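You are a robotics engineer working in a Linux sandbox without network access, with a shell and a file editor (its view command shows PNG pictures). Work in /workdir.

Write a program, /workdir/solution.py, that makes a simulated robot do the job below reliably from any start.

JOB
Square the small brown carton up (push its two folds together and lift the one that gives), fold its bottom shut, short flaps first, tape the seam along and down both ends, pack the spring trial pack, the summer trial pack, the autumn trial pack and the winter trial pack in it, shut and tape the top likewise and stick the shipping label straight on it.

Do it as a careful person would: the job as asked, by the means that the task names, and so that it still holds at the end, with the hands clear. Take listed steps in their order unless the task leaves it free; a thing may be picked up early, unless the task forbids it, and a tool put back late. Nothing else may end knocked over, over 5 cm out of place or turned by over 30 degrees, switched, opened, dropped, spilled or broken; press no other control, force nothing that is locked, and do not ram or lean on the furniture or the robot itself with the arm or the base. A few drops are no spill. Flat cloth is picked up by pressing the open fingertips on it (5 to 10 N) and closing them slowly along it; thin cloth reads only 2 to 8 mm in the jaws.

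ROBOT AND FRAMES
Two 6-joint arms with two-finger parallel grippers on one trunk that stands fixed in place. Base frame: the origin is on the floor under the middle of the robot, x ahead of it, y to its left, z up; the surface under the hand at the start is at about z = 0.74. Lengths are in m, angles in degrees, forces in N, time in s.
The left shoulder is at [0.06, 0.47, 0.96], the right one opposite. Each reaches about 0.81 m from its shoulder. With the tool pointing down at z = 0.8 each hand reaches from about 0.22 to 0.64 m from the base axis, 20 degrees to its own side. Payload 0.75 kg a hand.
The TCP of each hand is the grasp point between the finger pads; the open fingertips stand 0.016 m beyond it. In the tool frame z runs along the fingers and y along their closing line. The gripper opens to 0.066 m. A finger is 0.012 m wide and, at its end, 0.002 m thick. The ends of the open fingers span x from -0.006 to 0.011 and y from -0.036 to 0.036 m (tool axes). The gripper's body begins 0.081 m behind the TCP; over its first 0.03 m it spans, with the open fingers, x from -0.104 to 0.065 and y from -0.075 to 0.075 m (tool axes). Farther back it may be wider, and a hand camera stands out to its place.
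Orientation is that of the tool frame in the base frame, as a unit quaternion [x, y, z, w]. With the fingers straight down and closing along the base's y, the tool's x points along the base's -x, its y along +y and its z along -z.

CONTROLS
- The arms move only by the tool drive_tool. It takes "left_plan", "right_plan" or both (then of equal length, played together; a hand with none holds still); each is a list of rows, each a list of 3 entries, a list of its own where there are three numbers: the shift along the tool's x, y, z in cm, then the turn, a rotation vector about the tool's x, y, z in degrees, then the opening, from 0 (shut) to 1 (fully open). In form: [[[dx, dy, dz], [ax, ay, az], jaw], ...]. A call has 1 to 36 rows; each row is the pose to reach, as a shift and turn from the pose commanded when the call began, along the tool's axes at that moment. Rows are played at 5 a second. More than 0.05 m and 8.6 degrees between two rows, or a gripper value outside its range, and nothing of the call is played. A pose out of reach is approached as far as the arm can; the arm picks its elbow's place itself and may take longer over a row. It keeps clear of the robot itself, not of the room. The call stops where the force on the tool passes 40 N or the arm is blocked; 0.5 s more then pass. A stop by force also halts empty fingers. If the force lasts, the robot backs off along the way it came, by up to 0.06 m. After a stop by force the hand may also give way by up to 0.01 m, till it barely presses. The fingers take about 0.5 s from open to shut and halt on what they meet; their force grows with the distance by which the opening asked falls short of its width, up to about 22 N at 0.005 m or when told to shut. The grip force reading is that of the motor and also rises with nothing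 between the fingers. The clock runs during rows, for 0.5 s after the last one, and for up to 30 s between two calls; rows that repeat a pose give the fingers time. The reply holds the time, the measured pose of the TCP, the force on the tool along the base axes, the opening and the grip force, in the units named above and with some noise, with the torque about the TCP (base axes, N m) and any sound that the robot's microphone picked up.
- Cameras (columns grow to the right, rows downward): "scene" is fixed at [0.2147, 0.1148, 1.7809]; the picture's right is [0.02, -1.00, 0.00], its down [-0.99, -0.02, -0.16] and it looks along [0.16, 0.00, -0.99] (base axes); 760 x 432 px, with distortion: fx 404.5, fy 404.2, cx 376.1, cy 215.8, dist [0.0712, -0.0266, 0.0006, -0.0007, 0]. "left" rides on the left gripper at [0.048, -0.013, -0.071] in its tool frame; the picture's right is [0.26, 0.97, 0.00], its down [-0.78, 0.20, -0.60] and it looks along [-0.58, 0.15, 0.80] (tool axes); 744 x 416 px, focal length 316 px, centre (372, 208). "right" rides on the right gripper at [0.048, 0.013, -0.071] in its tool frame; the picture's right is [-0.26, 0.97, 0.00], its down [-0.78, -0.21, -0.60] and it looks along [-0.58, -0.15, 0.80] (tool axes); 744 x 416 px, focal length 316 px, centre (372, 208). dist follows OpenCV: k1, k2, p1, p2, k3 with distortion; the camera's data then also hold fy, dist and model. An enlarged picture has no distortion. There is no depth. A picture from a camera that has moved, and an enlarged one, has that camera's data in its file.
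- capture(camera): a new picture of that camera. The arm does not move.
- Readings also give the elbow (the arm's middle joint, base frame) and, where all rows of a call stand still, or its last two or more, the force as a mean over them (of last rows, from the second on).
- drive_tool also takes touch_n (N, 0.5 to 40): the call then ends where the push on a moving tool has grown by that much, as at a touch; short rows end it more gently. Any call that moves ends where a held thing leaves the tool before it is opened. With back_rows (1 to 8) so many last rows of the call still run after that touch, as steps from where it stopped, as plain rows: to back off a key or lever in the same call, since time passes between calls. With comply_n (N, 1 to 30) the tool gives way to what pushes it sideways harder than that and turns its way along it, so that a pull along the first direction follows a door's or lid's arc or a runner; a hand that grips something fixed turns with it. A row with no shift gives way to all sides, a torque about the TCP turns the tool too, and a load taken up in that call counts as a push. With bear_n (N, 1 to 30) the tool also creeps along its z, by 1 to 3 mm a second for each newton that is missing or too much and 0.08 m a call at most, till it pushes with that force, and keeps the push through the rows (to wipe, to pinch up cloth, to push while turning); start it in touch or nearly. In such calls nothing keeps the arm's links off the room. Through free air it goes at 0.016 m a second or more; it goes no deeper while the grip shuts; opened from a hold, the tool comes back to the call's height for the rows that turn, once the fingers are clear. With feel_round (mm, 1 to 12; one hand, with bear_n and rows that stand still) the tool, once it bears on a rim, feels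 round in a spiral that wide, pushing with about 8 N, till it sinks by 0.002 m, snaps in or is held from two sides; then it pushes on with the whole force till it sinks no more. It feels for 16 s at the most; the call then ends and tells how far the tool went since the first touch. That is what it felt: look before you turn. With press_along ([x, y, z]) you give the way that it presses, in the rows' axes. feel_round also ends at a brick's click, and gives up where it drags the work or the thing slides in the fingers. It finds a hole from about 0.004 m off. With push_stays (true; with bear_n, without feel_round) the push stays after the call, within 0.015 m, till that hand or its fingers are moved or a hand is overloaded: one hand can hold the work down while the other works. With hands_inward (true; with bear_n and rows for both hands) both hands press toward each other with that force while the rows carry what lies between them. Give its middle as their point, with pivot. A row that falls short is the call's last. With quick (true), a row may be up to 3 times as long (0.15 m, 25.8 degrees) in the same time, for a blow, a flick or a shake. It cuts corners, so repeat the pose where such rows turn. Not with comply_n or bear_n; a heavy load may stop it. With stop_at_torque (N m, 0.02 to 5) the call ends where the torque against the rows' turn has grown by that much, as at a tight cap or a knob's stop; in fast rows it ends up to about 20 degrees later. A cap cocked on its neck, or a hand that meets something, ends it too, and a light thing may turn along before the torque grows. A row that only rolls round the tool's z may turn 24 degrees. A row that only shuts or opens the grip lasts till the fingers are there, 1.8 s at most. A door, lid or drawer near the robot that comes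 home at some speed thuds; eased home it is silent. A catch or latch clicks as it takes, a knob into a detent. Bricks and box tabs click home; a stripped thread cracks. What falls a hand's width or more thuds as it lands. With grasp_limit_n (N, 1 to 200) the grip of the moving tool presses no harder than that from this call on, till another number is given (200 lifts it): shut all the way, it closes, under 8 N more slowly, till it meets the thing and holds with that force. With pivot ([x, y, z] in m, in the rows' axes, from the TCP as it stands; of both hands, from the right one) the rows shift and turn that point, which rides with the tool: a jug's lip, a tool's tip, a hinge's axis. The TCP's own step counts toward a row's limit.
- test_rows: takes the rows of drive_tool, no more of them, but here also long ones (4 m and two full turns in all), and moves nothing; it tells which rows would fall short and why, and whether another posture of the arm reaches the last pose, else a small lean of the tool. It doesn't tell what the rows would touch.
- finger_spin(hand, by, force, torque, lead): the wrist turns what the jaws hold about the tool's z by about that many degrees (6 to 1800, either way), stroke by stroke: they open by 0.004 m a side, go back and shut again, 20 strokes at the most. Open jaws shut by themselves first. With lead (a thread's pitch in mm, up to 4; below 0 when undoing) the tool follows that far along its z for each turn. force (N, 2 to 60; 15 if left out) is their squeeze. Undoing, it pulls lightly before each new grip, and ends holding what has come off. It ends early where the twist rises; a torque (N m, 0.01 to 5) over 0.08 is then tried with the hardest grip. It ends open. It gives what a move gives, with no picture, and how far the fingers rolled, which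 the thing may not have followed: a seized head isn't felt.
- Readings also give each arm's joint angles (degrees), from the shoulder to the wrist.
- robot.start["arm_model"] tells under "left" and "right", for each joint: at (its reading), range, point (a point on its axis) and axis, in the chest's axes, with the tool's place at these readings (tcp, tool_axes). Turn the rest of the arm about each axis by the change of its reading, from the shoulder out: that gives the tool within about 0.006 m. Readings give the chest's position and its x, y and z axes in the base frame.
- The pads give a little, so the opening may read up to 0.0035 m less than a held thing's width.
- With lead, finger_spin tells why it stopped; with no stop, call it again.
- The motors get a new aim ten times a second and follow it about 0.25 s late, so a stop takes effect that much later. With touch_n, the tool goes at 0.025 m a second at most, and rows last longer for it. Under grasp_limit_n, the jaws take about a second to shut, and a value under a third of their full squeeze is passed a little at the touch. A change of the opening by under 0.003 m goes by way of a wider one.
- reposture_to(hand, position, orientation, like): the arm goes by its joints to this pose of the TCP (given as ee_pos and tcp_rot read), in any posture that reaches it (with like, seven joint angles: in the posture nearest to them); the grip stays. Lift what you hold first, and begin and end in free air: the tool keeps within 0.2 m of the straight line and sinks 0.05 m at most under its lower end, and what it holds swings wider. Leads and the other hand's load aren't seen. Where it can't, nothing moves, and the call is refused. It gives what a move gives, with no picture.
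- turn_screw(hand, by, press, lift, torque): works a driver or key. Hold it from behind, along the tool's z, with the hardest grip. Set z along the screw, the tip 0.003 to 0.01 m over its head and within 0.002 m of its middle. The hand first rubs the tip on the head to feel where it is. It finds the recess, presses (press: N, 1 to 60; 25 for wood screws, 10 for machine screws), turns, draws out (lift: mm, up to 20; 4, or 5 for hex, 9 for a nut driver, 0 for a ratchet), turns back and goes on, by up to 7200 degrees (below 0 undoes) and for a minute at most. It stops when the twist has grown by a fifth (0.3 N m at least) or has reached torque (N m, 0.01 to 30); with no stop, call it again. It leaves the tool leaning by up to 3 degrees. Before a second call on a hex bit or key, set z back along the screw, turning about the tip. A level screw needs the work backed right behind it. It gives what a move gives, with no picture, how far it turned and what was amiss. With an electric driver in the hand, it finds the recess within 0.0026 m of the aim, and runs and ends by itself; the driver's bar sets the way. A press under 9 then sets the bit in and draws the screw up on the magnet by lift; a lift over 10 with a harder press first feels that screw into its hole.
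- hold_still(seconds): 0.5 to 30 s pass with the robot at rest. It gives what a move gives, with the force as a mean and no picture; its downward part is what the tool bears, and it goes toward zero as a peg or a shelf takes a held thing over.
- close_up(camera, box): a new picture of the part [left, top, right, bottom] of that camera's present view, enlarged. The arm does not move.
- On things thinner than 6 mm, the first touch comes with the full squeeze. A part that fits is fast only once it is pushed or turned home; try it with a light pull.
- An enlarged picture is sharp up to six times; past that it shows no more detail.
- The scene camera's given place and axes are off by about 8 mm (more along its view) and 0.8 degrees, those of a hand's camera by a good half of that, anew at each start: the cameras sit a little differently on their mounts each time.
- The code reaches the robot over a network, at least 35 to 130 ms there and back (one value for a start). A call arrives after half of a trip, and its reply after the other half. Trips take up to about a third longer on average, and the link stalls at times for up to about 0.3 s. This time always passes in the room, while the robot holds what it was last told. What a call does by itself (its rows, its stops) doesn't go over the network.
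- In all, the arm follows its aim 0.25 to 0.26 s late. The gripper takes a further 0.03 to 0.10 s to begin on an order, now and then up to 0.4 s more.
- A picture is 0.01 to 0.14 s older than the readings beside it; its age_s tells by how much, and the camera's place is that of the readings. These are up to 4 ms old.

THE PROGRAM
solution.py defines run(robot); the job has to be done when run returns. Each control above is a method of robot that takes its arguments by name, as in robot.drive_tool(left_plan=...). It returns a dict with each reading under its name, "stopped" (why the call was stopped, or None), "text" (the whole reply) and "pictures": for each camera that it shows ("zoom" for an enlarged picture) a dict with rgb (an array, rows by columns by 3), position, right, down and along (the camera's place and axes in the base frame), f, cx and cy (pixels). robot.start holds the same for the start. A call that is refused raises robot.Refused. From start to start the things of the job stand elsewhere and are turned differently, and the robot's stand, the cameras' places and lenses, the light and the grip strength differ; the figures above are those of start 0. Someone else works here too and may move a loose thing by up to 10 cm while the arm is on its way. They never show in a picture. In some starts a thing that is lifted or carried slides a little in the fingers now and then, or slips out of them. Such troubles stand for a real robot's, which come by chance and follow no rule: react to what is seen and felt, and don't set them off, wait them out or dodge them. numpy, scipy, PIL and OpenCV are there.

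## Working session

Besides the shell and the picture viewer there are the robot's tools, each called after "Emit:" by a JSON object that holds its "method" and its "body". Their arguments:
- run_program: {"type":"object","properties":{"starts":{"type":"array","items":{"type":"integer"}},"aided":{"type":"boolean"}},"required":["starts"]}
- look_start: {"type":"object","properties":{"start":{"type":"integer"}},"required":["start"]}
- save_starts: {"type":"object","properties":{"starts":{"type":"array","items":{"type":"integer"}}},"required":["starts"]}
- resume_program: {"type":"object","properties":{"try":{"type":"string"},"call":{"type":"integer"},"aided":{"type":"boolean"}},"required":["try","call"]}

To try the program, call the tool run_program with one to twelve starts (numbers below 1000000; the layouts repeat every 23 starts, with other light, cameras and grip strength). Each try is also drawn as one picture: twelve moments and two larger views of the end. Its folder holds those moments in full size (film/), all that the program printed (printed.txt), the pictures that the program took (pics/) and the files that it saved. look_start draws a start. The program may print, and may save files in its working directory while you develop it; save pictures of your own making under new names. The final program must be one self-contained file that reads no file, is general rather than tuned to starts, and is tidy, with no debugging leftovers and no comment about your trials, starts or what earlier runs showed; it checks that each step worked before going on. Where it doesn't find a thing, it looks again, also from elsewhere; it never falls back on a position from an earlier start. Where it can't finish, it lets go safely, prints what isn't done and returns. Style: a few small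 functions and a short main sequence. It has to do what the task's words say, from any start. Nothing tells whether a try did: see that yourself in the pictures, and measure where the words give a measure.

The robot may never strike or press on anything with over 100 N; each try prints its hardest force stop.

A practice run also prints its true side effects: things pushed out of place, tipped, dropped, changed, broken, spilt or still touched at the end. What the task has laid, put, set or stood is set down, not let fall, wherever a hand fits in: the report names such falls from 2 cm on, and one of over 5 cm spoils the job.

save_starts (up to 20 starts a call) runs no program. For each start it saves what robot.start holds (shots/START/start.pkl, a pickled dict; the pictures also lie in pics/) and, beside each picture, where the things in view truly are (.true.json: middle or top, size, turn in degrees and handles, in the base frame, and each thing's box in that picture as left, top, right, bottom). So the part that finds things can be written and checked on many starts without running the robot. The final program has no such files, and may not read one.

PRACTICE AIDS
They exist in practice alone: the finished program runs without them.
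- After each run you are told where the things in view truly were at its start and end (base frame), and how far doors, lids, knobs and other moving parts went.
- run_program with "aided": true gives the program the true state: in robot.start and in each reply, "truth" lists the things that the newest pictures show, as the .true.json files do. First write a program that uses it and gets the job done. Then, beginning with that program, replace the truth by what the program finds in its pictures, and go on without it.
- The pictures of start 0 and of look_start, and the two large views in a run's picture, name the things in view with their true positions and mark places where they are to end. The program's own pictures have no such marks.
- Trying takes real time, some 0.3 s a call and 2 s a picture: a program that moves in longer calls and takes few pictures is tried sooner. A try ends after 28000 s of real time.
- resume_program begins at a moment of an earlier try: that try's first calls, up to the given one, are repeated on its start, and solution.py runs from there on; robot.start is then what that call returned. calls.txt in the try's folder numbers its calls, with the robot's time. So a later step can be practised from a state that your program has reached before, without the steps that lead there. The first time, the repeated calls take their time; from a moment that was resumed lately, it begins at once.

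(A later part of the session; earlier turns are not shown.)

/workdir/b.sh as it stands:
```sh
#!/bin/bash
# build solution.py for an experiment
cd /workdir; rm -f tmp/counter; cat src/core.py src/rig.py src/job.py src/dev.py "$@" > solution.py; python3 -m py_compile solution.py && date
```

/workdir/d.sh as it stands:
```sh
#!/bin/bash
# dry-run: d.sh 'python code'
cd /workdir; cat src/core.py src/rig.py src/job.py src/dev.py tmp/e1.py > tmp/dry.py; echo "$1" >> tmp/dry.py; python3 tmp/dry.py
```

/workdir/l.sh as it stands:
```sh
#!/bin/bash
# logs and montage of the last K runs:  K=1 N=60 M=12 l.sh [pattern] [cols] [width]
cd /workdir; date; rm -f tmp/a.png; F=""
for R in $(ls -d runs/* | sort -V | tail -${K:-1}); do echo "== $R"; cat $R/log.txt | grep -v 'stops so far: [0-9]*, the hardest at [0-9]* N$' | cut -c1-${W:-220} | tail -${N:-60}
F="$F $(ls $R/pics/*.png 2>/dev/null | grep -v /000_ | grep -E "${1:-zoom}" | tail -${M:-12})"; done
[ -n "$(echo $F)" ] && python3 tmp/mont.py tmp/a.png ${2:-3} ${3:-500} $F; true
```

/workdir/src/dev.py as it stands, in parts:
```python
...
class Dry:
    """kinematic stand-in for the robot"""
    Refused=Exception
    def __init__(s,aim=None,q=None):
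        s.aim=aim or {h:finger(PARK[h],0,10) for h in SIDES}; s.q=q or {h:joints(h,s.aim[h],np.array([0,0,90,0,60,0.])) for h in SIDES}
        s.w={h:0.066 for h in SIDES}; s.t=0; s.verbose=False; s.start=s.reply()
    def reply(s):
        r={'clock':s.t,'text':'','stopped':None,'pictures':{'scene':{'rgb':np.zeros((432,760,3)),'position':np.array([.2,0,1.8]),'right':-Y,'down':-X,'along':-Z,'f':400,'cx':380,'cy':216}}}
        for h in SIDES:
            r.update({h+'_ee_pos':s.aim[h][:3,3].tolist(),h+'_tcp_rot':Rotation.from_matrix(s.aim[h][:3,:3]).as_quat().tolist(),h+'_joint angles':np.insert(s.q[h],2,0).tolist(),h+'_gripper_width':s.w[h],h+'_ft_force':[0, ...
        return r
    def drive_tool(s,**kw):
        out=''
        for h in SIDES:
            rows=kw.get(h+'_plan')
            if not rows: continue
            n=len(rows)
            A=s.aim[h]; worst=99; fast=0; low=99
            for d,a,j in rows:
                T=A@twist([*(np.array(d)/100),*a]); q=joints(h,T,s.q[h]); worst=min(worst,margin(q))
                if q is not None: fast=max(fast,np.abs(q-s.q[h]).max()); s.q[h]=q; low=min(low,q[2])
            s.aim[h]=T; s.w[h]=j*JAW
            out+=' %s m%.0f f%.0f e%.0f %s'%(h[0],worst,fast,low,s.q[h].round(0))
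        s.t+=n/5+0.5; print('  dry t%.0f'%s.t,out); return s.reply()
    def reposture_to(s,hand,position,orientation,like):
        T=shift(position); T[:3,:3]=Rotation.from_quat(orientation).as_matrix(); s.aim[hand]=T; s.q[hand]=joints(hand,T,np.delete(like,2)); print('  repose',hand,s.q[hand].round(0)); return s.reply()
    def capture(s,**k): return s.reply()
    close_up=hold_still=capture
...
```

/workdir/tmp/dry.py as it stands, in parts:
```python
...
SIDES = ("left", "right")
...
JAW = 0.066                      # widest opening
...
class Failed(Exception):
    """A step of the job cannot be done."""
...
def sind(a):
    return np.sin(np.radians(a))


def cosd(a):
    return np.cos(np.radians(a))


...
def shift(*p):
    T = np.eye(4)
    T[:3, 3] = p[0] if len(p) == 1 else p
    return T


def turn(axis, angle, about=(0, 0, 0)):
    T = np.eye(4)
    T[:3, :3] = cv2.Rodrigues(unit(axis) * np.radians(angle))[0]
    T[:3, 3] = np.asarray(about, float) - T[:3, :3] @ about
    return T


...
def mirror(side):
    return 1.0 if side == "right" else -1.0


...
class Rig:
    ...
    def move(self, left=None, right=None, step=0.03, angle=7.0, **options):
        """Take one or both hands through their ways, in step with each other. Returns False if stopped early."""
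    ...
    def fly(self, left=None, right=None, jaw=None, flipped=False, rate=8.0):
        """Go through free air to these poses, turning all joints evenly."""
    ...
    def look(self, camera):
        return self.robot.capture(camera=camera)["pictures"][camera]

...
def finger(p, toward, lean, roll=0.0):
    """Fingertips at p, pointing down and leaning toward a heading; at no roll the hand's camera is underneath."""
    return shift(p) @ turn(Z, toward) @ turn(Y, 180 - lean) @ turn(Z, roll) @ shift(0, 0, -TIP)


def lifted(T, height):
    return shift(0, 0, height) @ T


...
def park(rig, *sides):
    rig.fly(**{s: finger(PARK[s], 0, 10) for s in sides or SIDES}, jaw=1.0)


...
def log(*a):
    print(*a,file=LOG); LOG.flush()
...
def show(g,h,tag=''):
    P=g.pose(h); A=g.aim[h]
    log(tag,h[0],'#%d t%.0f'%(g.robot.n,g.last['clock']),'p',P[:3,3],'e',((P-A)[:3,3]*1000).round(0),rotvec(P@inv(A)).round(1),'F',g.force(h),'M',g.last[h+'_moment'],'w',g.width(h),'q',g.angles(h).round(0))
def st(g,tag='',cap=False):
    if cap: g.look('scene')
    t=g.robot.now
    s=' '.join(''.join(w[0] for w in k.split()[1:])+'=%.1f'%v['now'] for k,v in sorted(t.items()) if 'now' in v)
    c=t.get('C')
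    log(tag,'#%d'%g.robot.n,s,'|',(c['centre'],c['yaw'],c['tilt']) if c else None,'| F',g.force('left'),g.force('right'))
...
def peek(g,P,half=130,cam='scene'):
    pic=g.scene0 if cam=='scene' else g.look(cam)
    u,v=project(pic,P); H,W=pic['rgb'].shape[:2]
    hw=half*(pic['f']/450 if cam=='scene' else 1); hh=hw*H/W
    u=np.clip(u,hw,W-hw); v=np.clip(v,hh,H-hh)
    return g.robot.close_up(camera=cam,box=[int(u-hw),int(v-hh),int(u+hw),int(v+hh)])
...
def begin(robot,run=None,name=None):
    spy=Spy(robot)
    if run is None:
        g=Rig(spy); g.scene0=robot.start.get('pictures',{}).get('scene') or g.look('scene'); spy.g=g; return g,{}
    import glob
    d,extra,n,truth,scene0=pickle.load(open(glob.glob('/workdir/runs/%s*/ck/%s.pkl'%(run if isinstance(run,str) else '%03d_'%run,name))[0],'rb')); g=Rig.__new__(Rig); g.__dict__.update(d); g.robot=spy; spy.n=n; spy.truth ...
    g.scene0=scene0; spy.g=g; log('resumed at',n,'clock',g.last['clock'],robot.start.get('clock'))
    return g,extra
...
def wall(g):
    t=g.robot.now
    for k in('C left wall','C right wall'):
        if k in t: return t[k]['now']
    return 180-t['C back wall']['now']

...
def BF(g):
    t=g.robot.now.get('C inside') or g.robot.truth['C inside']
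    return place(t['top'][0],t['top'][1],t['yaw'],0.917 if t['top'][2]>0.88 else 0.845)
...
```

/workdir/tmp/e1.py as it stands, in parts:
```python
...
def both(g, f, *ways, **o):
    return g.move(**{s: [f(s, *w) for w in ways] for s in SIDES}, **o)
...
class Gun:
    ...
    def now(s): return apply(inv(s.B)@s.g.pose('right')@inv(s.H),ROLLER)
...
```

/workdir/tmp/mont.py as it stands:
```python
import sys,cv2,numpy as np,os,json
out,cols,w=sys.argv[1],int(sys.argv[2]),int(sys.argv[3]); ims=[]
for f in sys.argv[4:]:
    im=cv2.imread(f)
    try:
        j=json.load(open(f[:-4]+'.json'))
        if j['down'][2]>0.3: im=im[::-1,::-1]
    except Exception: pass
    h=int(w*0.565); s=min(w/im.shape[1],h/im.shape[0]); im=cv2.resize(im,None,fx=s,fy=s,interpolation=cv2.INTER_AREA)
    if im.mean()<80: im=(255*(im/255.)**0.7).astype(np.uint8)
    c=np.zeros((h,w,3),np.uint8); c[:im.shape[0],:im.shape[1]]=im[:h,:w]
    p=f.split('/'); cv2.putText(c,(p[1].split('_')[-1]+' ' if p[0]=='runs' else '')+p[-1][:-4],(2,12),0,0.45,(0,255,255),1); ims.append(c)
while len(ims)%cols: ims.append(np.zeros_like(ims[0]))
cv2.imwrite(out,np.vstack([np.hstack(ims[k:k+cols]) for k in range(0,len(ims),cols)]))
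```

```bash
cd /workdir; cat tmp/flip.py; echo ------; cat tmp/pack.py; echo -----; sed -n '/^def square/,$p' runs/024_start11/solution.py; ls runs | tail -5; ls tmp
```

```text
def flip(g,B,goal,see):
    M=B@shift(0,-0.003,-0.066); N=goal@shift(0,0,TABLE+0.07-goal[2,3]); U=lifted(N,0.105)
    def f(s,T,t,inset=0.018): return T@turn(X,-t)@finger([mirror(s)*(0.1135-inset),0,0],90+90*mirror(s),90-38*cosd(t),90*mirror(s)),0.0
    g.fly(**{s:f(s,lifted(M,0.11),0,-0.045)[0] for s in SIDES},jaw=0.0)
    both(g,f,(lifted(M,0.005),0,-0.025))
    both(g,f,(lifted(M,0.005),0),step=0.008); see('pinched')
    both(g,f,(lifted(M,0.03),0),(U,0),step=0.02); see('lifted')
    both(g,f,*[(U,t) for t in np.linspace(0,90,14)[1:]],angle=8.5); see('90')
    both(g,f,*[(U,t) for t in np.linspace(90,180,14)[1:]],angle=8.5); see('180')
    both(g,f,(lifted(N,0.03),180),step=0.02); both(g,f,(N,180),step=0.008); see('down')
    both(g,f,(N,180,0),(N,180,-0.025),step=0.008)
    both(g,f,(lifted(N,0.17),180,-0.05))
------
def spread(g,B,see):
    def long(s,a,up=0): m=mirror(s); return B@finger([m*0.012,m*(0.070+0.052*sind(a)),0.052*cosd(a)+up],90+90*m,25,90),0.0
    g.fly(**{s:long(s,-35,0.09)[0] for s in SIDES},jaw=0.0); both(g,long,(-35,0.012)); see('in')
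    both(g,long,(0,),(25,),(45,),(65,),(75,),step=0.008); see('long')
    both(g,long,(40,),(10,0.02),(0,0.08),step=0.015)
def top_grip(P,way): return P@turn(Z,way)@shift(0.022,0,0.040)@turn(Y,180)
def pack(g,see):
    for k,n in enumerate(NAMES):
        g.look('scene'); P=TP(g,n+' trial pack'); B=BF(g); end=1-2*(k%2)
        def S(u,up): return B@turn(Z,90+90*end)@shift(0.022-u,0,-0.097+0.04*(k//2)+0.040+up)@turn(Y,180)
        want=posture('left',S(0.06,0))
        T=min((top_grip(P,w) for w in (90,-90)),key=lambda T:strain('left',T)+0.05*abs(posture('left',T)[5]-want[5]) if posture('left',T) is not None else 999)
        log(n,strain('left',T),posture('left',T),want)
        g.fly(lifted(T,0.14),jaw=1.0); g.go('left',lifted(T,0.04)); settle(g,'left',lifted(T,0.04)); g.look('left')
        g.go('left',lifted(g.aim['left'],-0.04),step=0.012); g.go('left',0.0); log('width',g.width('left'))
        if g.width('left')<0.04: raise Failed('missed')
        rim=0.19-0.04*(k//2)
        g.go('left',lifted(T,0.20)); g.fly(S(0.035,rim+0.01)); settle(g,'left',S(0.035,rim),0.003); g.look('left'); show(g,'left')
        off=g.aim['left']@inv(S(0.035,rim))
        g.go('left',off@S(0.035,0.055),step=0.02); show(g,'left')
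        g.go('left',off@S(0.06,0.05),off@S(0.06,0.0),None,step=0.01); show(g,'left'); see('set '+n)
        g.go('left',1.0); g.go('left',off@S(0.058,0.03),off@S(0.04,0.06),off@S(0.04,rim),step=0.02); 
        if k==3: park(g,'left')
        g.look('scene'); log([(m,apply(inv(BF(g)),t['centre']).round(3),t['tilt']) for m,t in g.robot.now.items() if 'pack' in m and t['centre'][1]<0.16])
-----
def square(g,mode):
    C=CF(g); push=fold_hands(C)[1]
    def block(u,z,jaw=1.0,lean=30): return C@finger([u,0,z],0,lean,-90)@shift(0,-jaw*JAW/2,0),jaw
    g.move([block(-0.13,0.10),block(-0.13,0.03)],[push(0.28,0.10),push(0.28,0.03)])
    for h in SIDES: touch(g,h)
    zl=g.aim['left'][2,3]-block(0,0)[0][2,3]+0.003; zr=g.aim['right'][2,3]-push(0,0)[0][2,3]+0.003; log('z',zl,zr)
    g.move(block(-0.11+0.022,zl),push(0.26-0.034,zr),step=0.008); st(g,'push')
    def arc(a,e,t,low):
        P=np.array([0.11+0.15*cosd(a),0.15*sind(a)]); d=unit(P+[0.11,0]); P=P-e*d
        return push(P[0],P[1]-low+zr,t)
    def say(a): log(a,wall(g),g.force('left'),g.force('right'),CF(g)[:2,3])
    for a,el,e,t,w,ll in ((10,.022,.034,10,1,30),(20,.022,.034,10,0.7,30),(30,.02,.03,10,0.3,30),(45,.015,.025,10,0,33),(60,.012,.02,5,0,38),(72,.01,.016,0,0,42)):
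        g.move(block(-0.11+el,zl,w,ll),arc(a,e,t,0.012*min(1,a/30)),step=0.008,angle=4); say(a)
    peek(g,apply(C,[0.0,0,0.05]),150)
    if mode=='wedge':
        g.move(block(-0.11+.008,zl,0,42),arc(85,0.01,-12,0.022),step=0.008,angle=4); say(85); peek(g,apply(C,[0.0,0,0.05]),150)
        g.move([block(-0.15,zl+0.01,0,42),block(-0.24,0.1,0)],None,step=0.012); say('gone')
        for a,t in ((100,-20),(115,-20),(132,-20)):
            g.move(None,arc(a,0.005,t,0.022),step=0.008,angle=4); peek(g,apply(C,[0.0,0,0.05]),150); say(a)
        g.move(None,[arc(110,0,-15,0.01),arc(90,-0.005,-5,0),arc(70,-0.02,10,0),push(0.2,0.22)],step=0.012)
    else:
        g.move([block(-0.115,zl,0,42)],[arc(50,0,10,0.012),arc(25,-0.01,10,0.012),push(0.30,0.06),push(0.30,0.15)],step=0.012); say('rest')
        def jaws(a,down,e=0.0):
            b=0.033; return C@finger([0.11+0.15*cosd(a)-b/np.tan(np.radians(max(a,60)))-e,0,0.15*sind(a)-b-down],180,30,90)@shift(0,0.033,0),1.0
        g.move(block(-0.11+0.008,zl,0,42),[jaws(22,-0.05,-0.04),jaws(22,0,-0.04),jaws(22,0,0.008),jaws(32,0,0.012)],step=0.012); say('caught'); peek(g,apply(C,[0.0,0,0.05]),150)
        for a,d in ((45,0.0),(60,0.003),(75,0.008),(85,0.016)):
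            g.move(None,jaws(a,d,0.012),step=0.008); say(a)
        peek(g,apply(C,[0.0,0,0.05]),150)
        g.move([block(-0.15,zl+0.01,0,42),block(-0.24,0.1,0)],None,step=0.012); say('gone')
        for a in (100,115,132):
            g.move(None,jaws(a,0.016,0.008),step=0.008); say(a)
        peek(g,apply(C,[0.0,0,0.05]),150)
        g.move(None,[jaws(110,0.008),jaws(90,0),jaws(75,-0.02,-0.02),jaws(75,-0.08,-0.04)],step=0.012)
    peek(g,apply(C,[0.0,0,0.05]),150); say('released')
    park(g); st(g,'later',cap=True); checkpoint(g,'square')
def run(robot):
    g,_=begin(robot); v=variant(['wedge','jaws'])
    park(g); clear_packs(g); park(g); g.look('scene')
    drag_flat(g,CF(g),C0); park(g); st(g,'dragged',cap=True); checkpoint(g,'dragged')
    square(g,v)
059_start11
060_start11
061_start11
062_start11
063_start11
a.png
ck.py
dry.py
e1.py
err.py
flaps.py
flaps_old.py
flip.py
guns.py
k.py
k2.py
lay.py
m0.png
m12.png
m18.png
m6.png
mont.py
pack.py
r.py
r1.py
t.py
tape.py
util.py
```

```bash
cd /workdir; M=9 N=40 ./l.sh zoom 3 500; ls runs/033*/pics | head -30
```

```text
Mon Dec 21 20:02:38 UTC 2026
== runs/063_start11
resumed at 66 clock 112.8 113.0
[ 0.344 -0.01   0.917]
ready #70 bbf=0.0 bw=90.8 fbf=1.2 lbf=-1.4 ltf=0.3 lw=89.2 rbf=-0.3 rtf=-0.0 rw=89.2 | ([0.267, -0.013, 0.866], -88.0, 90) | F [ 0.3 -0.9  2.2] [0.6 0.3 1.6]
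short #72 bbf=-0.2 bw=92.6 fbf=-0.4 lbf=102.4 ltf=0.3 lw=87.4 rbf=91.9 rtf=-0.0 rw=87.4 | ([0.271, -0.006, 0.866], -89.0, 90) | F [0.2 0.  5.7] [0.6 0.7 5.3]
aside #74 bbf=-0.2 btf=1.4 bw=92.5 fbf=-0.4 lbf=111.9 ltf=0.3 lw=87.5 rbf=95.8 rw=87.5 | ([0.267, -0.007, 0.866], -89.0, 90) | F [-3.2  2.8 10.6] [0.6 0.9 7.9]
tucked #76 bbf=-0.2 btf=3.7 bw=92.6 fbf=43.0 lbf=112.5 ltf=0.3 lw=87.4 rbf=97.7 rw=87.4 | ([0.271, -0.013, 0.869], -86.0, 91) | F [-0.5 -0.8  8.6] [-1.2  0.3 16.4]
 r #76 t129 p [ 0.2916 -0.0908  0.9309] e [ 0.  7. 14.] [ 2.  -4.   1.4] F [-1.2  0.3 16.4] M [-2.93, -2.66, -0.08] w 0.0038 q [ 34.  26. 104.  69.  77. 108.]
behind #78 bbf=0.1 bw=92.6 fbf=45.1 ftf=0.1 lbf=96.3 lw=87.4 rbf=97.6 rtf=-0.0 rw=87.4 | ([0.277, -0.013, 0.87], -87.0, 90) | F [ 0.8 -0.5  1. ] [-1.3 -3.  12.1]
33 #80 bbf=14.0 bw=92.6 fbf=44.5 ftf=5.0 lbf=88.6 lw=87.4 rbf=95.5 rtf=-0.0 rw=87.4 | ([0.255, -0.013, 0.868], -80.0, 90) | F [11.1  0.4  0.8] [-4.  -2.5 12.1]
far #82 bbf=27.8 btf=0.5 bw=92.6 fbf=28.7 lbf=88.2 lw=87.4 rbf=92.5 rtf=-0.0 rw=87.4 | ([0.244, -0.015, 0.866], -74.0, 90) | F [ 2.8  7.8 18.1] [-3.  -2.4 11.5]
 l #82 t140 p [0.3978 0.0135 0.9362] e [28.  8. 26.] [-2.5 -3.1  2.6] F [ 2.8  7.8 18.1] M [0.6, 0.46, -0.22] w 0.0002 q [ 46.  26.  86.  33.  41. -60.]
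out #84 bbf=28.2 btf=-4.0 bw=92.5 fbf=23.8 lbf=88.0 lw=87.5 rbf=88.2 rtf=-0.0 rw=87.5 | ([0.238, -0.019, 0.866], -75.0, 90) | F [ 0.   6.5 16. ] [ 2.7  1.3 -0.3]
before #86 bbf=28.2 btf=-4.1 bw=92.6 fbf=23.7 ftf=6.1 lbf=88.1 lw=87.4 rbf=88.2 rw=87.4 | ([0.237, -0.019, 0.866], -75.0, 90) | F [ 0.7  5.2 16.4] [0.5 1.3 1.7]
near #88 bbf=30.2 btf=1.9 bw=92.6 fbf=90.3 lbf=90.0 lw=87.4 rbf=90.0 rtf=-0.0 rw=87.4 | ([0.245, -0.017, 0.866], -75.0, 90) | F [ 9.7 -1.2 13.2] [-6.8 -7.6 28.2]
 r #88 t155 p [ 0.3164 -0.0705  0.9407] e [-4. 15. 31.] [ 3.6 -1.8  1. ] F [-6.8 -7.6 28.2] M [-0.21, 0.26, 0.2] w 0.0 q [ 47.  11. 108.  43.  39. -76.]
done #91 bbf=14.5 fbf=47.8 lbf=88.6 ltf=0.3 lw=87.6 rbf=87.6 rtf=-0.0 rw=87.6 | ([0.234, -0.032, 0.866], -69.0, 90) | F [ 3.4 -1.   1.4] [2.5 0.7 0.4]
106_zoom.json
106_zoom.png
108_zoom.json
108_zoom.png
110_zoom.json
110_zoom.png
113_zoom.json
113_zoom.png
116_zoom.json
116_zoom.png
119_zoom.json
119_zoom.png
121_zoom.json
121_zoom.png
123_zoom.json
123_zoom.png
126_zoom.json
126_zoom.png
129_zoom.json
129_zoom.png
```

View /workdir/tmp/a.png

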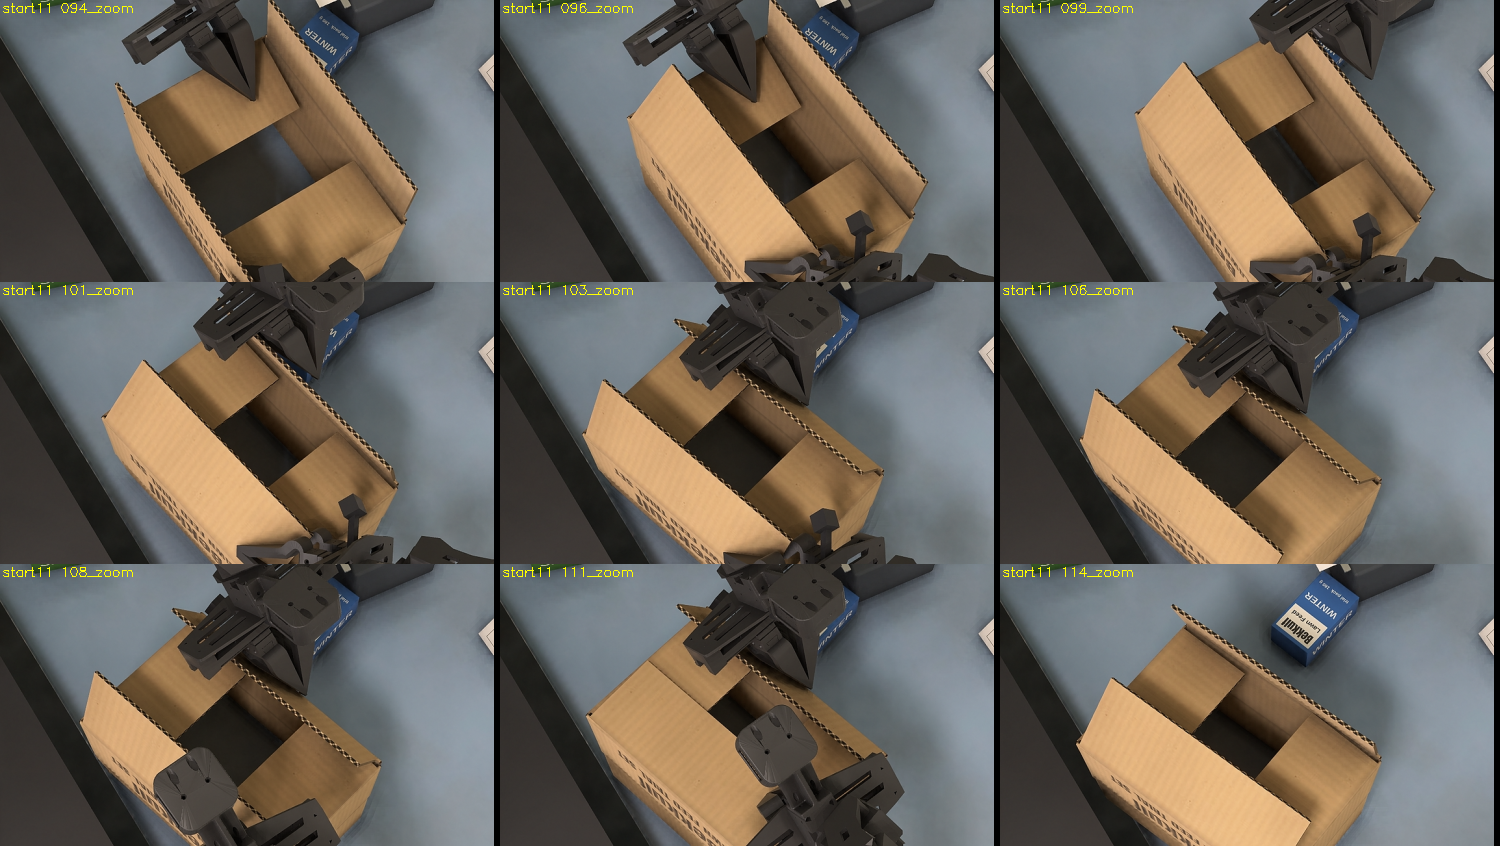

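View /workdir/start0/pics/000_scene.png

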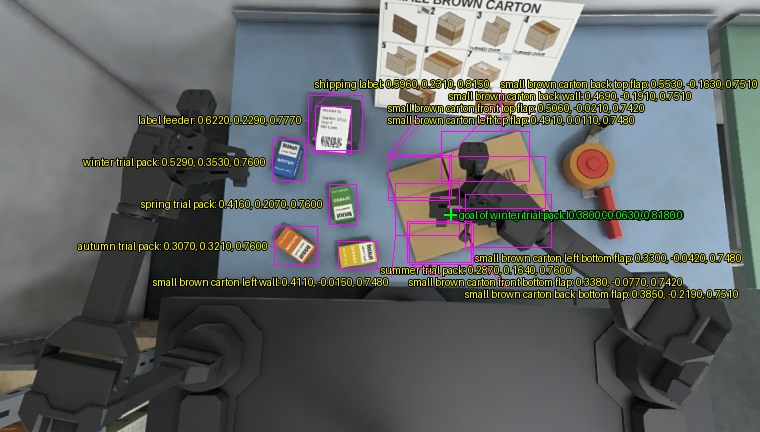

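```bash
cd /workdir; cat > tmp/flaps.py <<'EOF'
def long_frame(B,far,a): return B@shift(0,far*0.0768,0)@turn(X,far*a)
def flaps(g,Bs,see):
    def arc(a,r,lift=0.004): return -r*sind(a)+lift*cosd(a), r*cosd(a)+lift*sind(a)
    def tuck(u,z,a=0,jaw=1.0): return Bs['right']@shift(0,-0.0768,z)@turn(X,-a)@finger([u,0,0.0003*a],180,48,180),jaw
    def holder(u,z,jaw=1.0): return Bs['left']@finger([-u,0.03-jaw*JAW/2,z],0,55),jaw
    def short(s,a,up=0,out=0):
        du,z=arc(a,0.04)
        return (holder if s=='left' else tuck)(0.1118+du+out,z-0.005+up)
    def side(s,a,u=0.085,jaw=0.0,r=0.05): m=mirror(s); return long_frame(Bs[s],-m,a)@finger([m*u,0,r],90+90*m,78,90+90*m),jaw
    def over(v,z): return Bs['left']@finger([-0.03,v,z],0,36),1.0
    g.fly(**{s:short(s,0,0.09,0.035)[0] for s in SIDES},jaw=1.0)
    both(g,short,(0,0.01,0.025)); see('ready',0)
    both(g,short,(0,0.008),(25,0.005),(50,),(75,-0.002),(90,-0.010),step=0.008); see('short',0)
    g.move([holder(0.07,-0.011,j) for j in (0.8,0.6,0.4,0.2,0,0)]+[holder(0.066,-0.024,0)],[tuck(0.073,-0.013,0,j) for j in (0.85,0.7,0.55,0.4,0.25,0.16)]+[tuck(0.074,-0.018,0,0.16)],step=0.008); see('aside',0)
    g.move(None,[tuck(0.074,-0.021,32,0.16),tuck(0.074,-0.016,53,0.16),0.05],step=0.008,angle=5); see('tucked')
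    g.move([holder(0.085,0.015,0),holder(0.14,0.04,0),side('left',0,0.145,0.8)],step=0.015); see('beside',0)
    g.move([side('left',0,jaw=0.8),0.0],step=0.012); see('gripped')
    g.move([side('left',a) for a in (15,30,45,60,75,86)],step=0.008,angle=6); see('far'); show(g,'left')
    g.move(None,[tuck(0.074,-0.018,34,0.12),tuck(0.074,-0.005,20,0.16),tuck(0.08,0.012,20,0.4),side('right',20,0.088,0.55)],step=0.012); see('out')
    g.move(None,[0.0]+[side('right',a) for a in (20,35,50,65,78,86)],step=0.008,angle=6); see('near'); show(g,'right')
    g.move([side('left',a) for a in (65,42)]+[0.3,side('left',42,0.14,0.3)],step=0.012); see('left out',0)
    g.move([(lifted(side('left',20,0.14)[0],0.04),1.0),over(0.016,0.09),over(0.016,0.05)],step=0.02); see('over')
    g.move([over(0.008,0.02),over(0.003,0.0)],step=0.008); see('on',0)
    g.move([None,over(0,-0.005),over(0,-0.018)],[0.15,side('right',86,0.115,0.15),side('right',86,0.15,0.15)],step=0.008); see('both')
    g.move([None,over(0,0.03),over(0,0.1)],[(lifted(side('right',45,0.19)[0],0.05),1.0)],step=0.012)
def off(B,*e): return B@shift(*(np.array(e[:3])/1000))@turn(Z,e[3])
EOF
cat > tmp/r1.py <<'EOF'
def run(robot):
    g,x=begin(robot,'028','up'); g.look('scene')
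    def see(tag,pic=1):
        if pic: peek(g,[0.35,0.0,0.92],110)
        st(g,tag,not pic)
        t=g.robot.now.get('C')
        if t and t['centre'][0]>0.31: raise Failed('slid')
        if wall(g)<65: raise Failed('racked')
        if t and abs(t['tilt']-90)>15: raise Failed('tipped')
    try:
        B=BF(g); log(B[:3,3]); flaps(g,{s:B for s in SIDES},see); park(g); see('done')
    except Failed as e: log('FAILED',e)
EOF
cat tmp/tape.py tmp/flaps.py tmp/r1.py > tmp/e1.py; ./b.sh tmp/e1.py; ./d.sh "
g=dry(); B=place(0.344,-0.01,-88,0.917); flaps(g,{s:B for s in SIDES},lambda t,*a:print(t))"
```

```text
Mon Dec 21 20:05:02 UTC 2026
  dry t4  l m45 f8 e99 [ 30.  -6. 116.  60.  54. -89.] r m45 f6 e99 [ 34. -16. 121.  49.  56. 100.]
  dry t5  l m55 f7 e99 [  31.    2.  123.   73.   46. -107.] r m47 f6 e99 [ 36.  -9. 131.  61.  45.  84.]
ready
  dry t9  l m55 f2 e99 [  40.   15.  117.   86.   37. -117.] r m48 f2 e99 [ 46.   6. 126.  75.  33.  74.]
short
  dry t11  l m49 f1 e99 [  38.   21.  111.   83.   39. -116.] r m51 f1 e99 [ 46.   7. 127.  77.  33.  71.]
aside
  dry t14  r m43 f4 e99 [ 34.  27. 105.  69.  77. 110.]
tucked
  dry t17  l m41 f9 e99 [  19.   19.  115.   96.   67. -134.]
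beside
  dry t19  l m41 f2 e99 [  27.   23.  109.  101.   60. -132.]
gripped
  dry t26  l m2 f7 e99 [ 32.  19. 121. 118.  57.   2.]
  dry t34  l m10 f7 e99 [ 36.  28. 128. 137.  71. 110.]
farTraceback (most recent call last):
  File "/workdir/tmp/dry.py", line 713, in <module>
    g=dry(); B=place(0.344,-0.01,-88,0.917); flaps(g,{s:B for s in SIDES},lambda t,*a:print(t))
                                             ~~~~~^^^^^^^^^^^^^^^^^^^^^^^^^^^^^^^^^^^^^^^^^^^^^
  File "/workdir/tmp/dry.py", line 691, in flaps
    g.move([side('left',a) for a in (15,30,45,60,75,86)],step=0.008,angle=6); see('far'); show(g,'left')
                                                                                          ~~~~^^^^^^^^^^
  File "/workdir/tmp/dry.py", line 467, in show
    log(tag,h[0],'#%d t%.0f'%(g.robot.n,g.last['clock']),'p',P[:3,3],'e',((P-A)[:3,3]*1000).round(0),rotvec(P@inv(A)).round(1),'F',g.force(h),'M',g.last[h+'_moment'],'w',g.width(h),'q',g.angles(h).round(0))
                              ^^^^^^^^^
AttributeError: 'Dry' object has no attribute 'n'
```

```bash
cd /workdir; sed -i 's/finger(\[-u,0.03-jaw\*JAW\/2,z\],0,55)/finger([-u,0.03-jaw*JAW\/2,z],0,55,180)/; s/78,90+90\*m),jaw/78,180),jaw/; s/finger(\[-0.03,v,z\],0,36),1.0/finger([-0.03,v,z],0,30,180),1.0/' tmp/flaps.py; sed -i 's/^    Refused=Exception/    Refused=Exception; n=0/' src/dev.py
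cat tmp/tape.py tmp/flaps.py tmp/r1.py > tmp/e1.py; ./b.sh tmp/e1.py; ./d.sh "
g=dry(); B=place(0.344,-0.01,-88,0.917); flaps(g,{s:B for s in SIDES},lambda t,*a:0)" | grep dry
```

```text
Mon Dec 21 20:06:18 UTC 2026
  dry t5  l m45 f3 e99 [ 30.  -6. 116.  60.  54.  91.] r m45 f4 e99 [ 34. -16. 121.  49.  56. 100.]
  dry t6  l m55 f7 e99 [ 31.   2. 123.  73.  46.  73.] r m47 f6 e99 [ 36.  -9. 131.  61.  45.  84.]
  dry t10  l m55 f2 e99 [ 40.  15. 117.  86.  37.  63.] r m48 f2 e99 [ 46.   6. 126.  75.  33.  74.]
  dry t12  l m49 f1 e99 [ 38.  21. 111.  83.  39.  64.] r m51 f1 e99 [ 46.   7. 127.  77.  33.  71.]
  dry t15  r m43 f4 e99 [ 34.  27. 105.  69.  77. 110.]
  dry t18  l m51 f9 e99 [ 19.  19. 115.  96.  67.  46.]
  dry t19  l m47 f2 e99 [ 27.  23. 109. 101.  60.  48.]
  dry t23  l m38 f7 e99 [ 36.  28. 128. 137.  71. -70.]
  dry t26  r m46 f9 e99 [ 33.  11. 132. 104.  65.  57.]
  dry t30  r m39 f5 e99 [ 28.  31. 120. 102.  83. 115.]
  dry t33  l m39 f8 e99 [ 24.  16. 129. 114.  63. -10.]
  dry t37  l m40 f16 e77 [ 49.  20.  83.  23.  55. 132.]
  dry t39  l m44 f1 e84 [ 50.  22.  91.  25.  46. 128.]
  dry t41  l m47 f0 e91 [ 51.  23.  93.  26.  43. 127.] r m38 f1 e99 [ 18.  29. 125.  93.  88. 112.]
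  dry t45  l m38 f2 e78 [ 51.  17.  78.  20.  62. 137.] r m39 f3 e99 [ 11.   6. 131.  85.  83.  89.]
```

Emit:
{"method": "resume_program", "body": {"try": "028_start11", "call": 66, "aided": true}}

```text
start 11: the program ran to its end; ended at 171 s after 31 calls; force stops 0; side effects: none; picture: runs/064_start11/film.png
truly, at the start (base frame, m): small brown carton middle [0.387, -0.12, 0.742], turned -88.0 degrees; spring trial pack middle [0.31, 0.357, 0.76], turned -109.0 degrees; small brown carton inside top [0.343, -0.122, 0.818], turned -88.0 degrees; summer trial pack middle [0.29, 0.193, 0.76], turned 73.0 degrees; autumn trial pack middle [0.442, 0.344, 0.76], turned 149.0 degrees; winter trial pack middle [0.438, 0.142, 0.76], turned 128.0 degrees; shipping label middle [0.575, 0.172, 0.815], turned -97.0 degrees; small brown carton left wall middle [0.386, -0.085, 0.748], turned to 2.0 degrees (shut 90.0, open 0.0); small brown carton left bottom flap middle [0.301, -0.088, 0.748], turned to 0.0 degrees (shut 90.0, open 0.0); small brown carton front bottom flap middle [0.298, -0.123, 0.742], turned to 0.0 degrees (shut 90.0, open 0.0); small brown carton left top flap middle [0.471, -0.083, 0.748], turned to 0.0 degrees (shut 90.0, open 0.0); small brown carton front top flap middle [0.476, -0.118, 0.742], turned to 0.0 degrees (shut 90.0, open 0.0); small brown carton back wall middle [0.392, -0.27, 0.751], turned to 178.0 degrees (shut 90.0, open 0.0); small brown carton back bottom flap middle [0.303, -0.273, 0.751], turned to 0.0 degrees (shut 90.0, open 0.0); small brown carton back top flap middle [0.48, -0.267, 0.751], turned to 0.0 degrees (shut 90.0, open 0.0); label feeder middle [0.601, 0.168, 0.777], turned -97.0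 degrees
truly, at the end (base frame, m): small brown carton middle [0.258, -0.016, 0.866], turned -87.0 degrees; spring trial pack middle [0.31, 0.357, 0.76], turned -109.0 degrees; small brown carton inside top [0.335, -0.013, 0.911], turned -87.0 degrees; summer trial pack middle [0.571, 0.409, 0.76], turned 91.0 degrees; autumn trial pack middle [0.442, 0.344, 0.76], turned 149.0 degrees; winter trial pack middle [0.495, 0.117, 0.76], turned 107.0 degrees; shipping label middle [0.575, 0.172, 0.815], turned -97.0 degrees; red tape gun middle [0.418, -0.505, 0.769], turned 16.0 degrees; small brown carton right wall middle [0.341, -0.125, 0.866], turned to 89.6 degrees (shut 90.0, open 0.0); small brown carton right bottom flap middle [0.339, -0.087, 0.916], turned to 86.6 degrees (shut 90.0, open 0.0); small brown carton left wall middle [0.33, 0.099, 0.866], turned to 89.6 degrees (shut 90.0, open 0.0); small brown carton left bottom flap middle [0.331, 0.061, 0.915], turned to 86.9 degrees (shut 90.0, open 0.0); small brown carton right top flap middle [0.341, -0.125, 0.782], turned to -0.0 degrees (shut 90.0, open 0.0); small brown carton front bottom flap middle [0.286, -0.015, 0.943], turned to 46.4 degrees (shut 90.0, open 0.0); small brown carton back bottom flap middle [0.386, -0.011, 0.945], turned to 43.1 degrees (shut 90.0, open 0.0)
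truly, parts that move: small brown carton left wall turns from 90 (shut) to 0 (open) degrees: 2 at the start, 2 to 89.8 on the way, 89.6 at the end; small brown carton left bottom flap turns from 90 (shut) to 0 (open) degrees: 0 at the start, -1.4 to 103.5 on the way, 86.9 at the end; small brown carton front bottom flap turns from 90 (shut) to 0 (open) degrees: 0 at the start, 0 to 84.7 on the way, 46.4 at the end; small brown carton left top flap turns from 90 (shut) to 0 (open) degrees: 0 at the start, 0 to 0.3 on the way, 0.3 at the end; small brown carton front top flap turns from 90 (shut) to 0 (open) degrees: 0 at the start, -0.6 to 3.4 on the way, 1.3 at the end; small brown carton back wall turns from 90 (shut) to 0 (open) degrees: 178 at the start, 90.2 to 178 on the way, 90.4 at the end; small brown carton back bottom flap turns from 90 (shut) to 0 (open) degrees: 0 at the start, -2.3 to 78 on the way, 43.1 at the end; small brown carton back top flap turns from 90 (shut) to 0 (open) degrees: 0 at the start, -1.8 to 5.2 on the way, 0.2 at the end
```

```bash
cd /workdir; M=9 N=40 ./l.sh zoom 3 450
```

```text
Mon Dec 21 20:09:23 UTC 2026
== runs/064_start11
resumed at 66 clock 112.8 113.0
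[ 0.344 -0.01   0.917]
ready #70 bbf=0.0 bw=90.8 fbf=1.2 lbf=-1.4 ltf=0.3 lw=89.2 rbf=-0.3 rtf=-0.0 rw=89.2 | ([0.267, -0.013, 0.866], -88.0, 90) | F [ 0.3 -0.9  2.2] [0.6 0.3 1.6]
short #72 bbf=0.0 bw=92.6 fbf=0.3 ftf=-0.6 lbf=97.0 ltf=0.3 lw=87.4 rbf=92.7 rw=87.4 | ([0.27, -0.008, 0.866], -88.0, 90) | F [-0.8  1.3  5.4] [0.6 0.6 5.1]
aside #74 bbf=0.0 btf=2.7 bw=92.6 fbf=0.1 lbf=103.5 ltf=0.3 lw=87.4 rbf=92.4 rw=87.4 | ([0.268, -0.008, 0.866], -88.0, 90) | F [-3.4  4.1 11.3] [ 0.4 -0.9 10.2]
tucked #76 bbf=0.0 btf=5.2 bw=92.6 fbf=41.8 lbf=103.5 lw=87.4 rbf=91.4 rtf=-0.0 rw=87.4 | ([0.272, -0.015, 0.87], -85.0, 91) | F [-0.7  0.2  9.9] [ 0.  -1.6 18.1]
beside #78 bbf=0.0 bw=92.6 fbf=44.3 ftf=-0.3 lbf=88.6 lw=87.4 rbf=91.4 rtf=-0.0 rw=87.4 | ([0.277, -0.015, 0.871], -87.0, 90) | F [-3.7  1.7  0.5] [-1.  -3.9 12.6]
gripped #80 bbf=-2.3 bw=92.6 fbf=44.5 ftf=0.6 lbf=88.6 lw=87.4 rbf=91.2 rtf=-0.0 rw=87.4 | ([0.273, -0.014, 0.871], -86.0, 90) | F [-0.4  3.   1.9] [-0.7 -4.1 13.7]
far #82 bbf=42.3 bw=92.6 fbf=45.3 ftf=3.4 lbf=88.6 lw=87.4 rbf=88.6 rtf=-0.0 rw=87.4 | ([0.268, -0.012, 0.869], -86.0, 90) | F [-1.2  9.8 26.9] [ 0.7  3.2 15.4]
 l #82 t140 p [0.3891 0.0977 0.9578] e [25.  6. 37.] [-6.6  2.3  2.1] F [-1.2  9.8 26.9] M [0.24, 1.18, -0.43] w 0.0143 q [ 34.  26. 126. 138.  73. -63.]
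out #84 bbf=77.6 btf=-0.1 bw=92.6 fbf=21.6 lbf=88.4 lw=87.4 rbf=89.4 rtf=-0.0 rw=87.4 | ([0.269, -0.015, 0.866], -87.0, 90) | F [1.  2.8 7.8] [-0.4  0.5  1.5]
near #86 bbf=78.0 btf=0.8 bw=92.0 fbf=72.6 lbf=89.2 lw=88.0 rbf=89.3 rtf=-0.0 rw=88.0 | ([0.263, -0.018, 0.866], -88.0, 90) | F [0.7 3.6 7.3] [-2.5 -6.1 11.7]
 r #86 t147 p [ 0.3274 -0.1098  0.9317] e [ 3.  2. 11.] [ 2.2 -6.1 -0.1] F [-2.5 -6.1 11.7] M [-1.46, -1.08, 0.04] w 0.0038 q [ 28.  30. 119. 102.  83. 110.]
left out #88 bbf=39.4 bw=92.0 fbf=72.4 ftf=1.4 lbf=89.2 lw=88.0 rbf=88.1 rtf=-0.0 rw=88.0 | ([0.263, -0.016, 0.867], -88.0, 90) | F [ 3.5 -2.6 -3.4] [-2.9 -3.8  9.3]
over #90 bbf=39.3 bw=92.0 fbf=72.4 ftf=1.3 lbf=89.2 lw=88.0 rbf=88.1 rtf=-0.0 rw=88.0 | ([0.264, -0.016, 0.867], -88.0, 90) | F [ 0.8 -0.3  2.1] [-1.3 -3.5  9.3]
on #92 bbf=52.5 btf=0.4 bw=91.9 fbf=72.5 lbf=89.1 lw=88.1 rbf=88.5 rtf=-0.0 rw=88.1 | ([0.264, -0.016, 0.866], -88.0, 90) | F [ 0.4  4.1 16.6] [-0.3 -3.2  8.3]
both #94 bbf=73.8 btf=-1.8 bw=90.2 fbf=84.7 lbf=89.4 lw=89.8 rbf=89.3 rtf=-0.0 rw=89.8 | ([0.259, -0.021, 0.866], -88.0, 90) | F [ 1.4  0.7 15.6] [ 2.7  1.7 -3.1]
done #97 bbf=43.1 fbf=46.4 lbf=86.9 lw=89.6 rbf=86.6 rtf=-0.0 rw=89.6 | ([0.258, -0.016, 0.866], -87.0, 90) | F [ 3.3 -1.2  1.7] [ 0.8 -1.  -1.5]
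```

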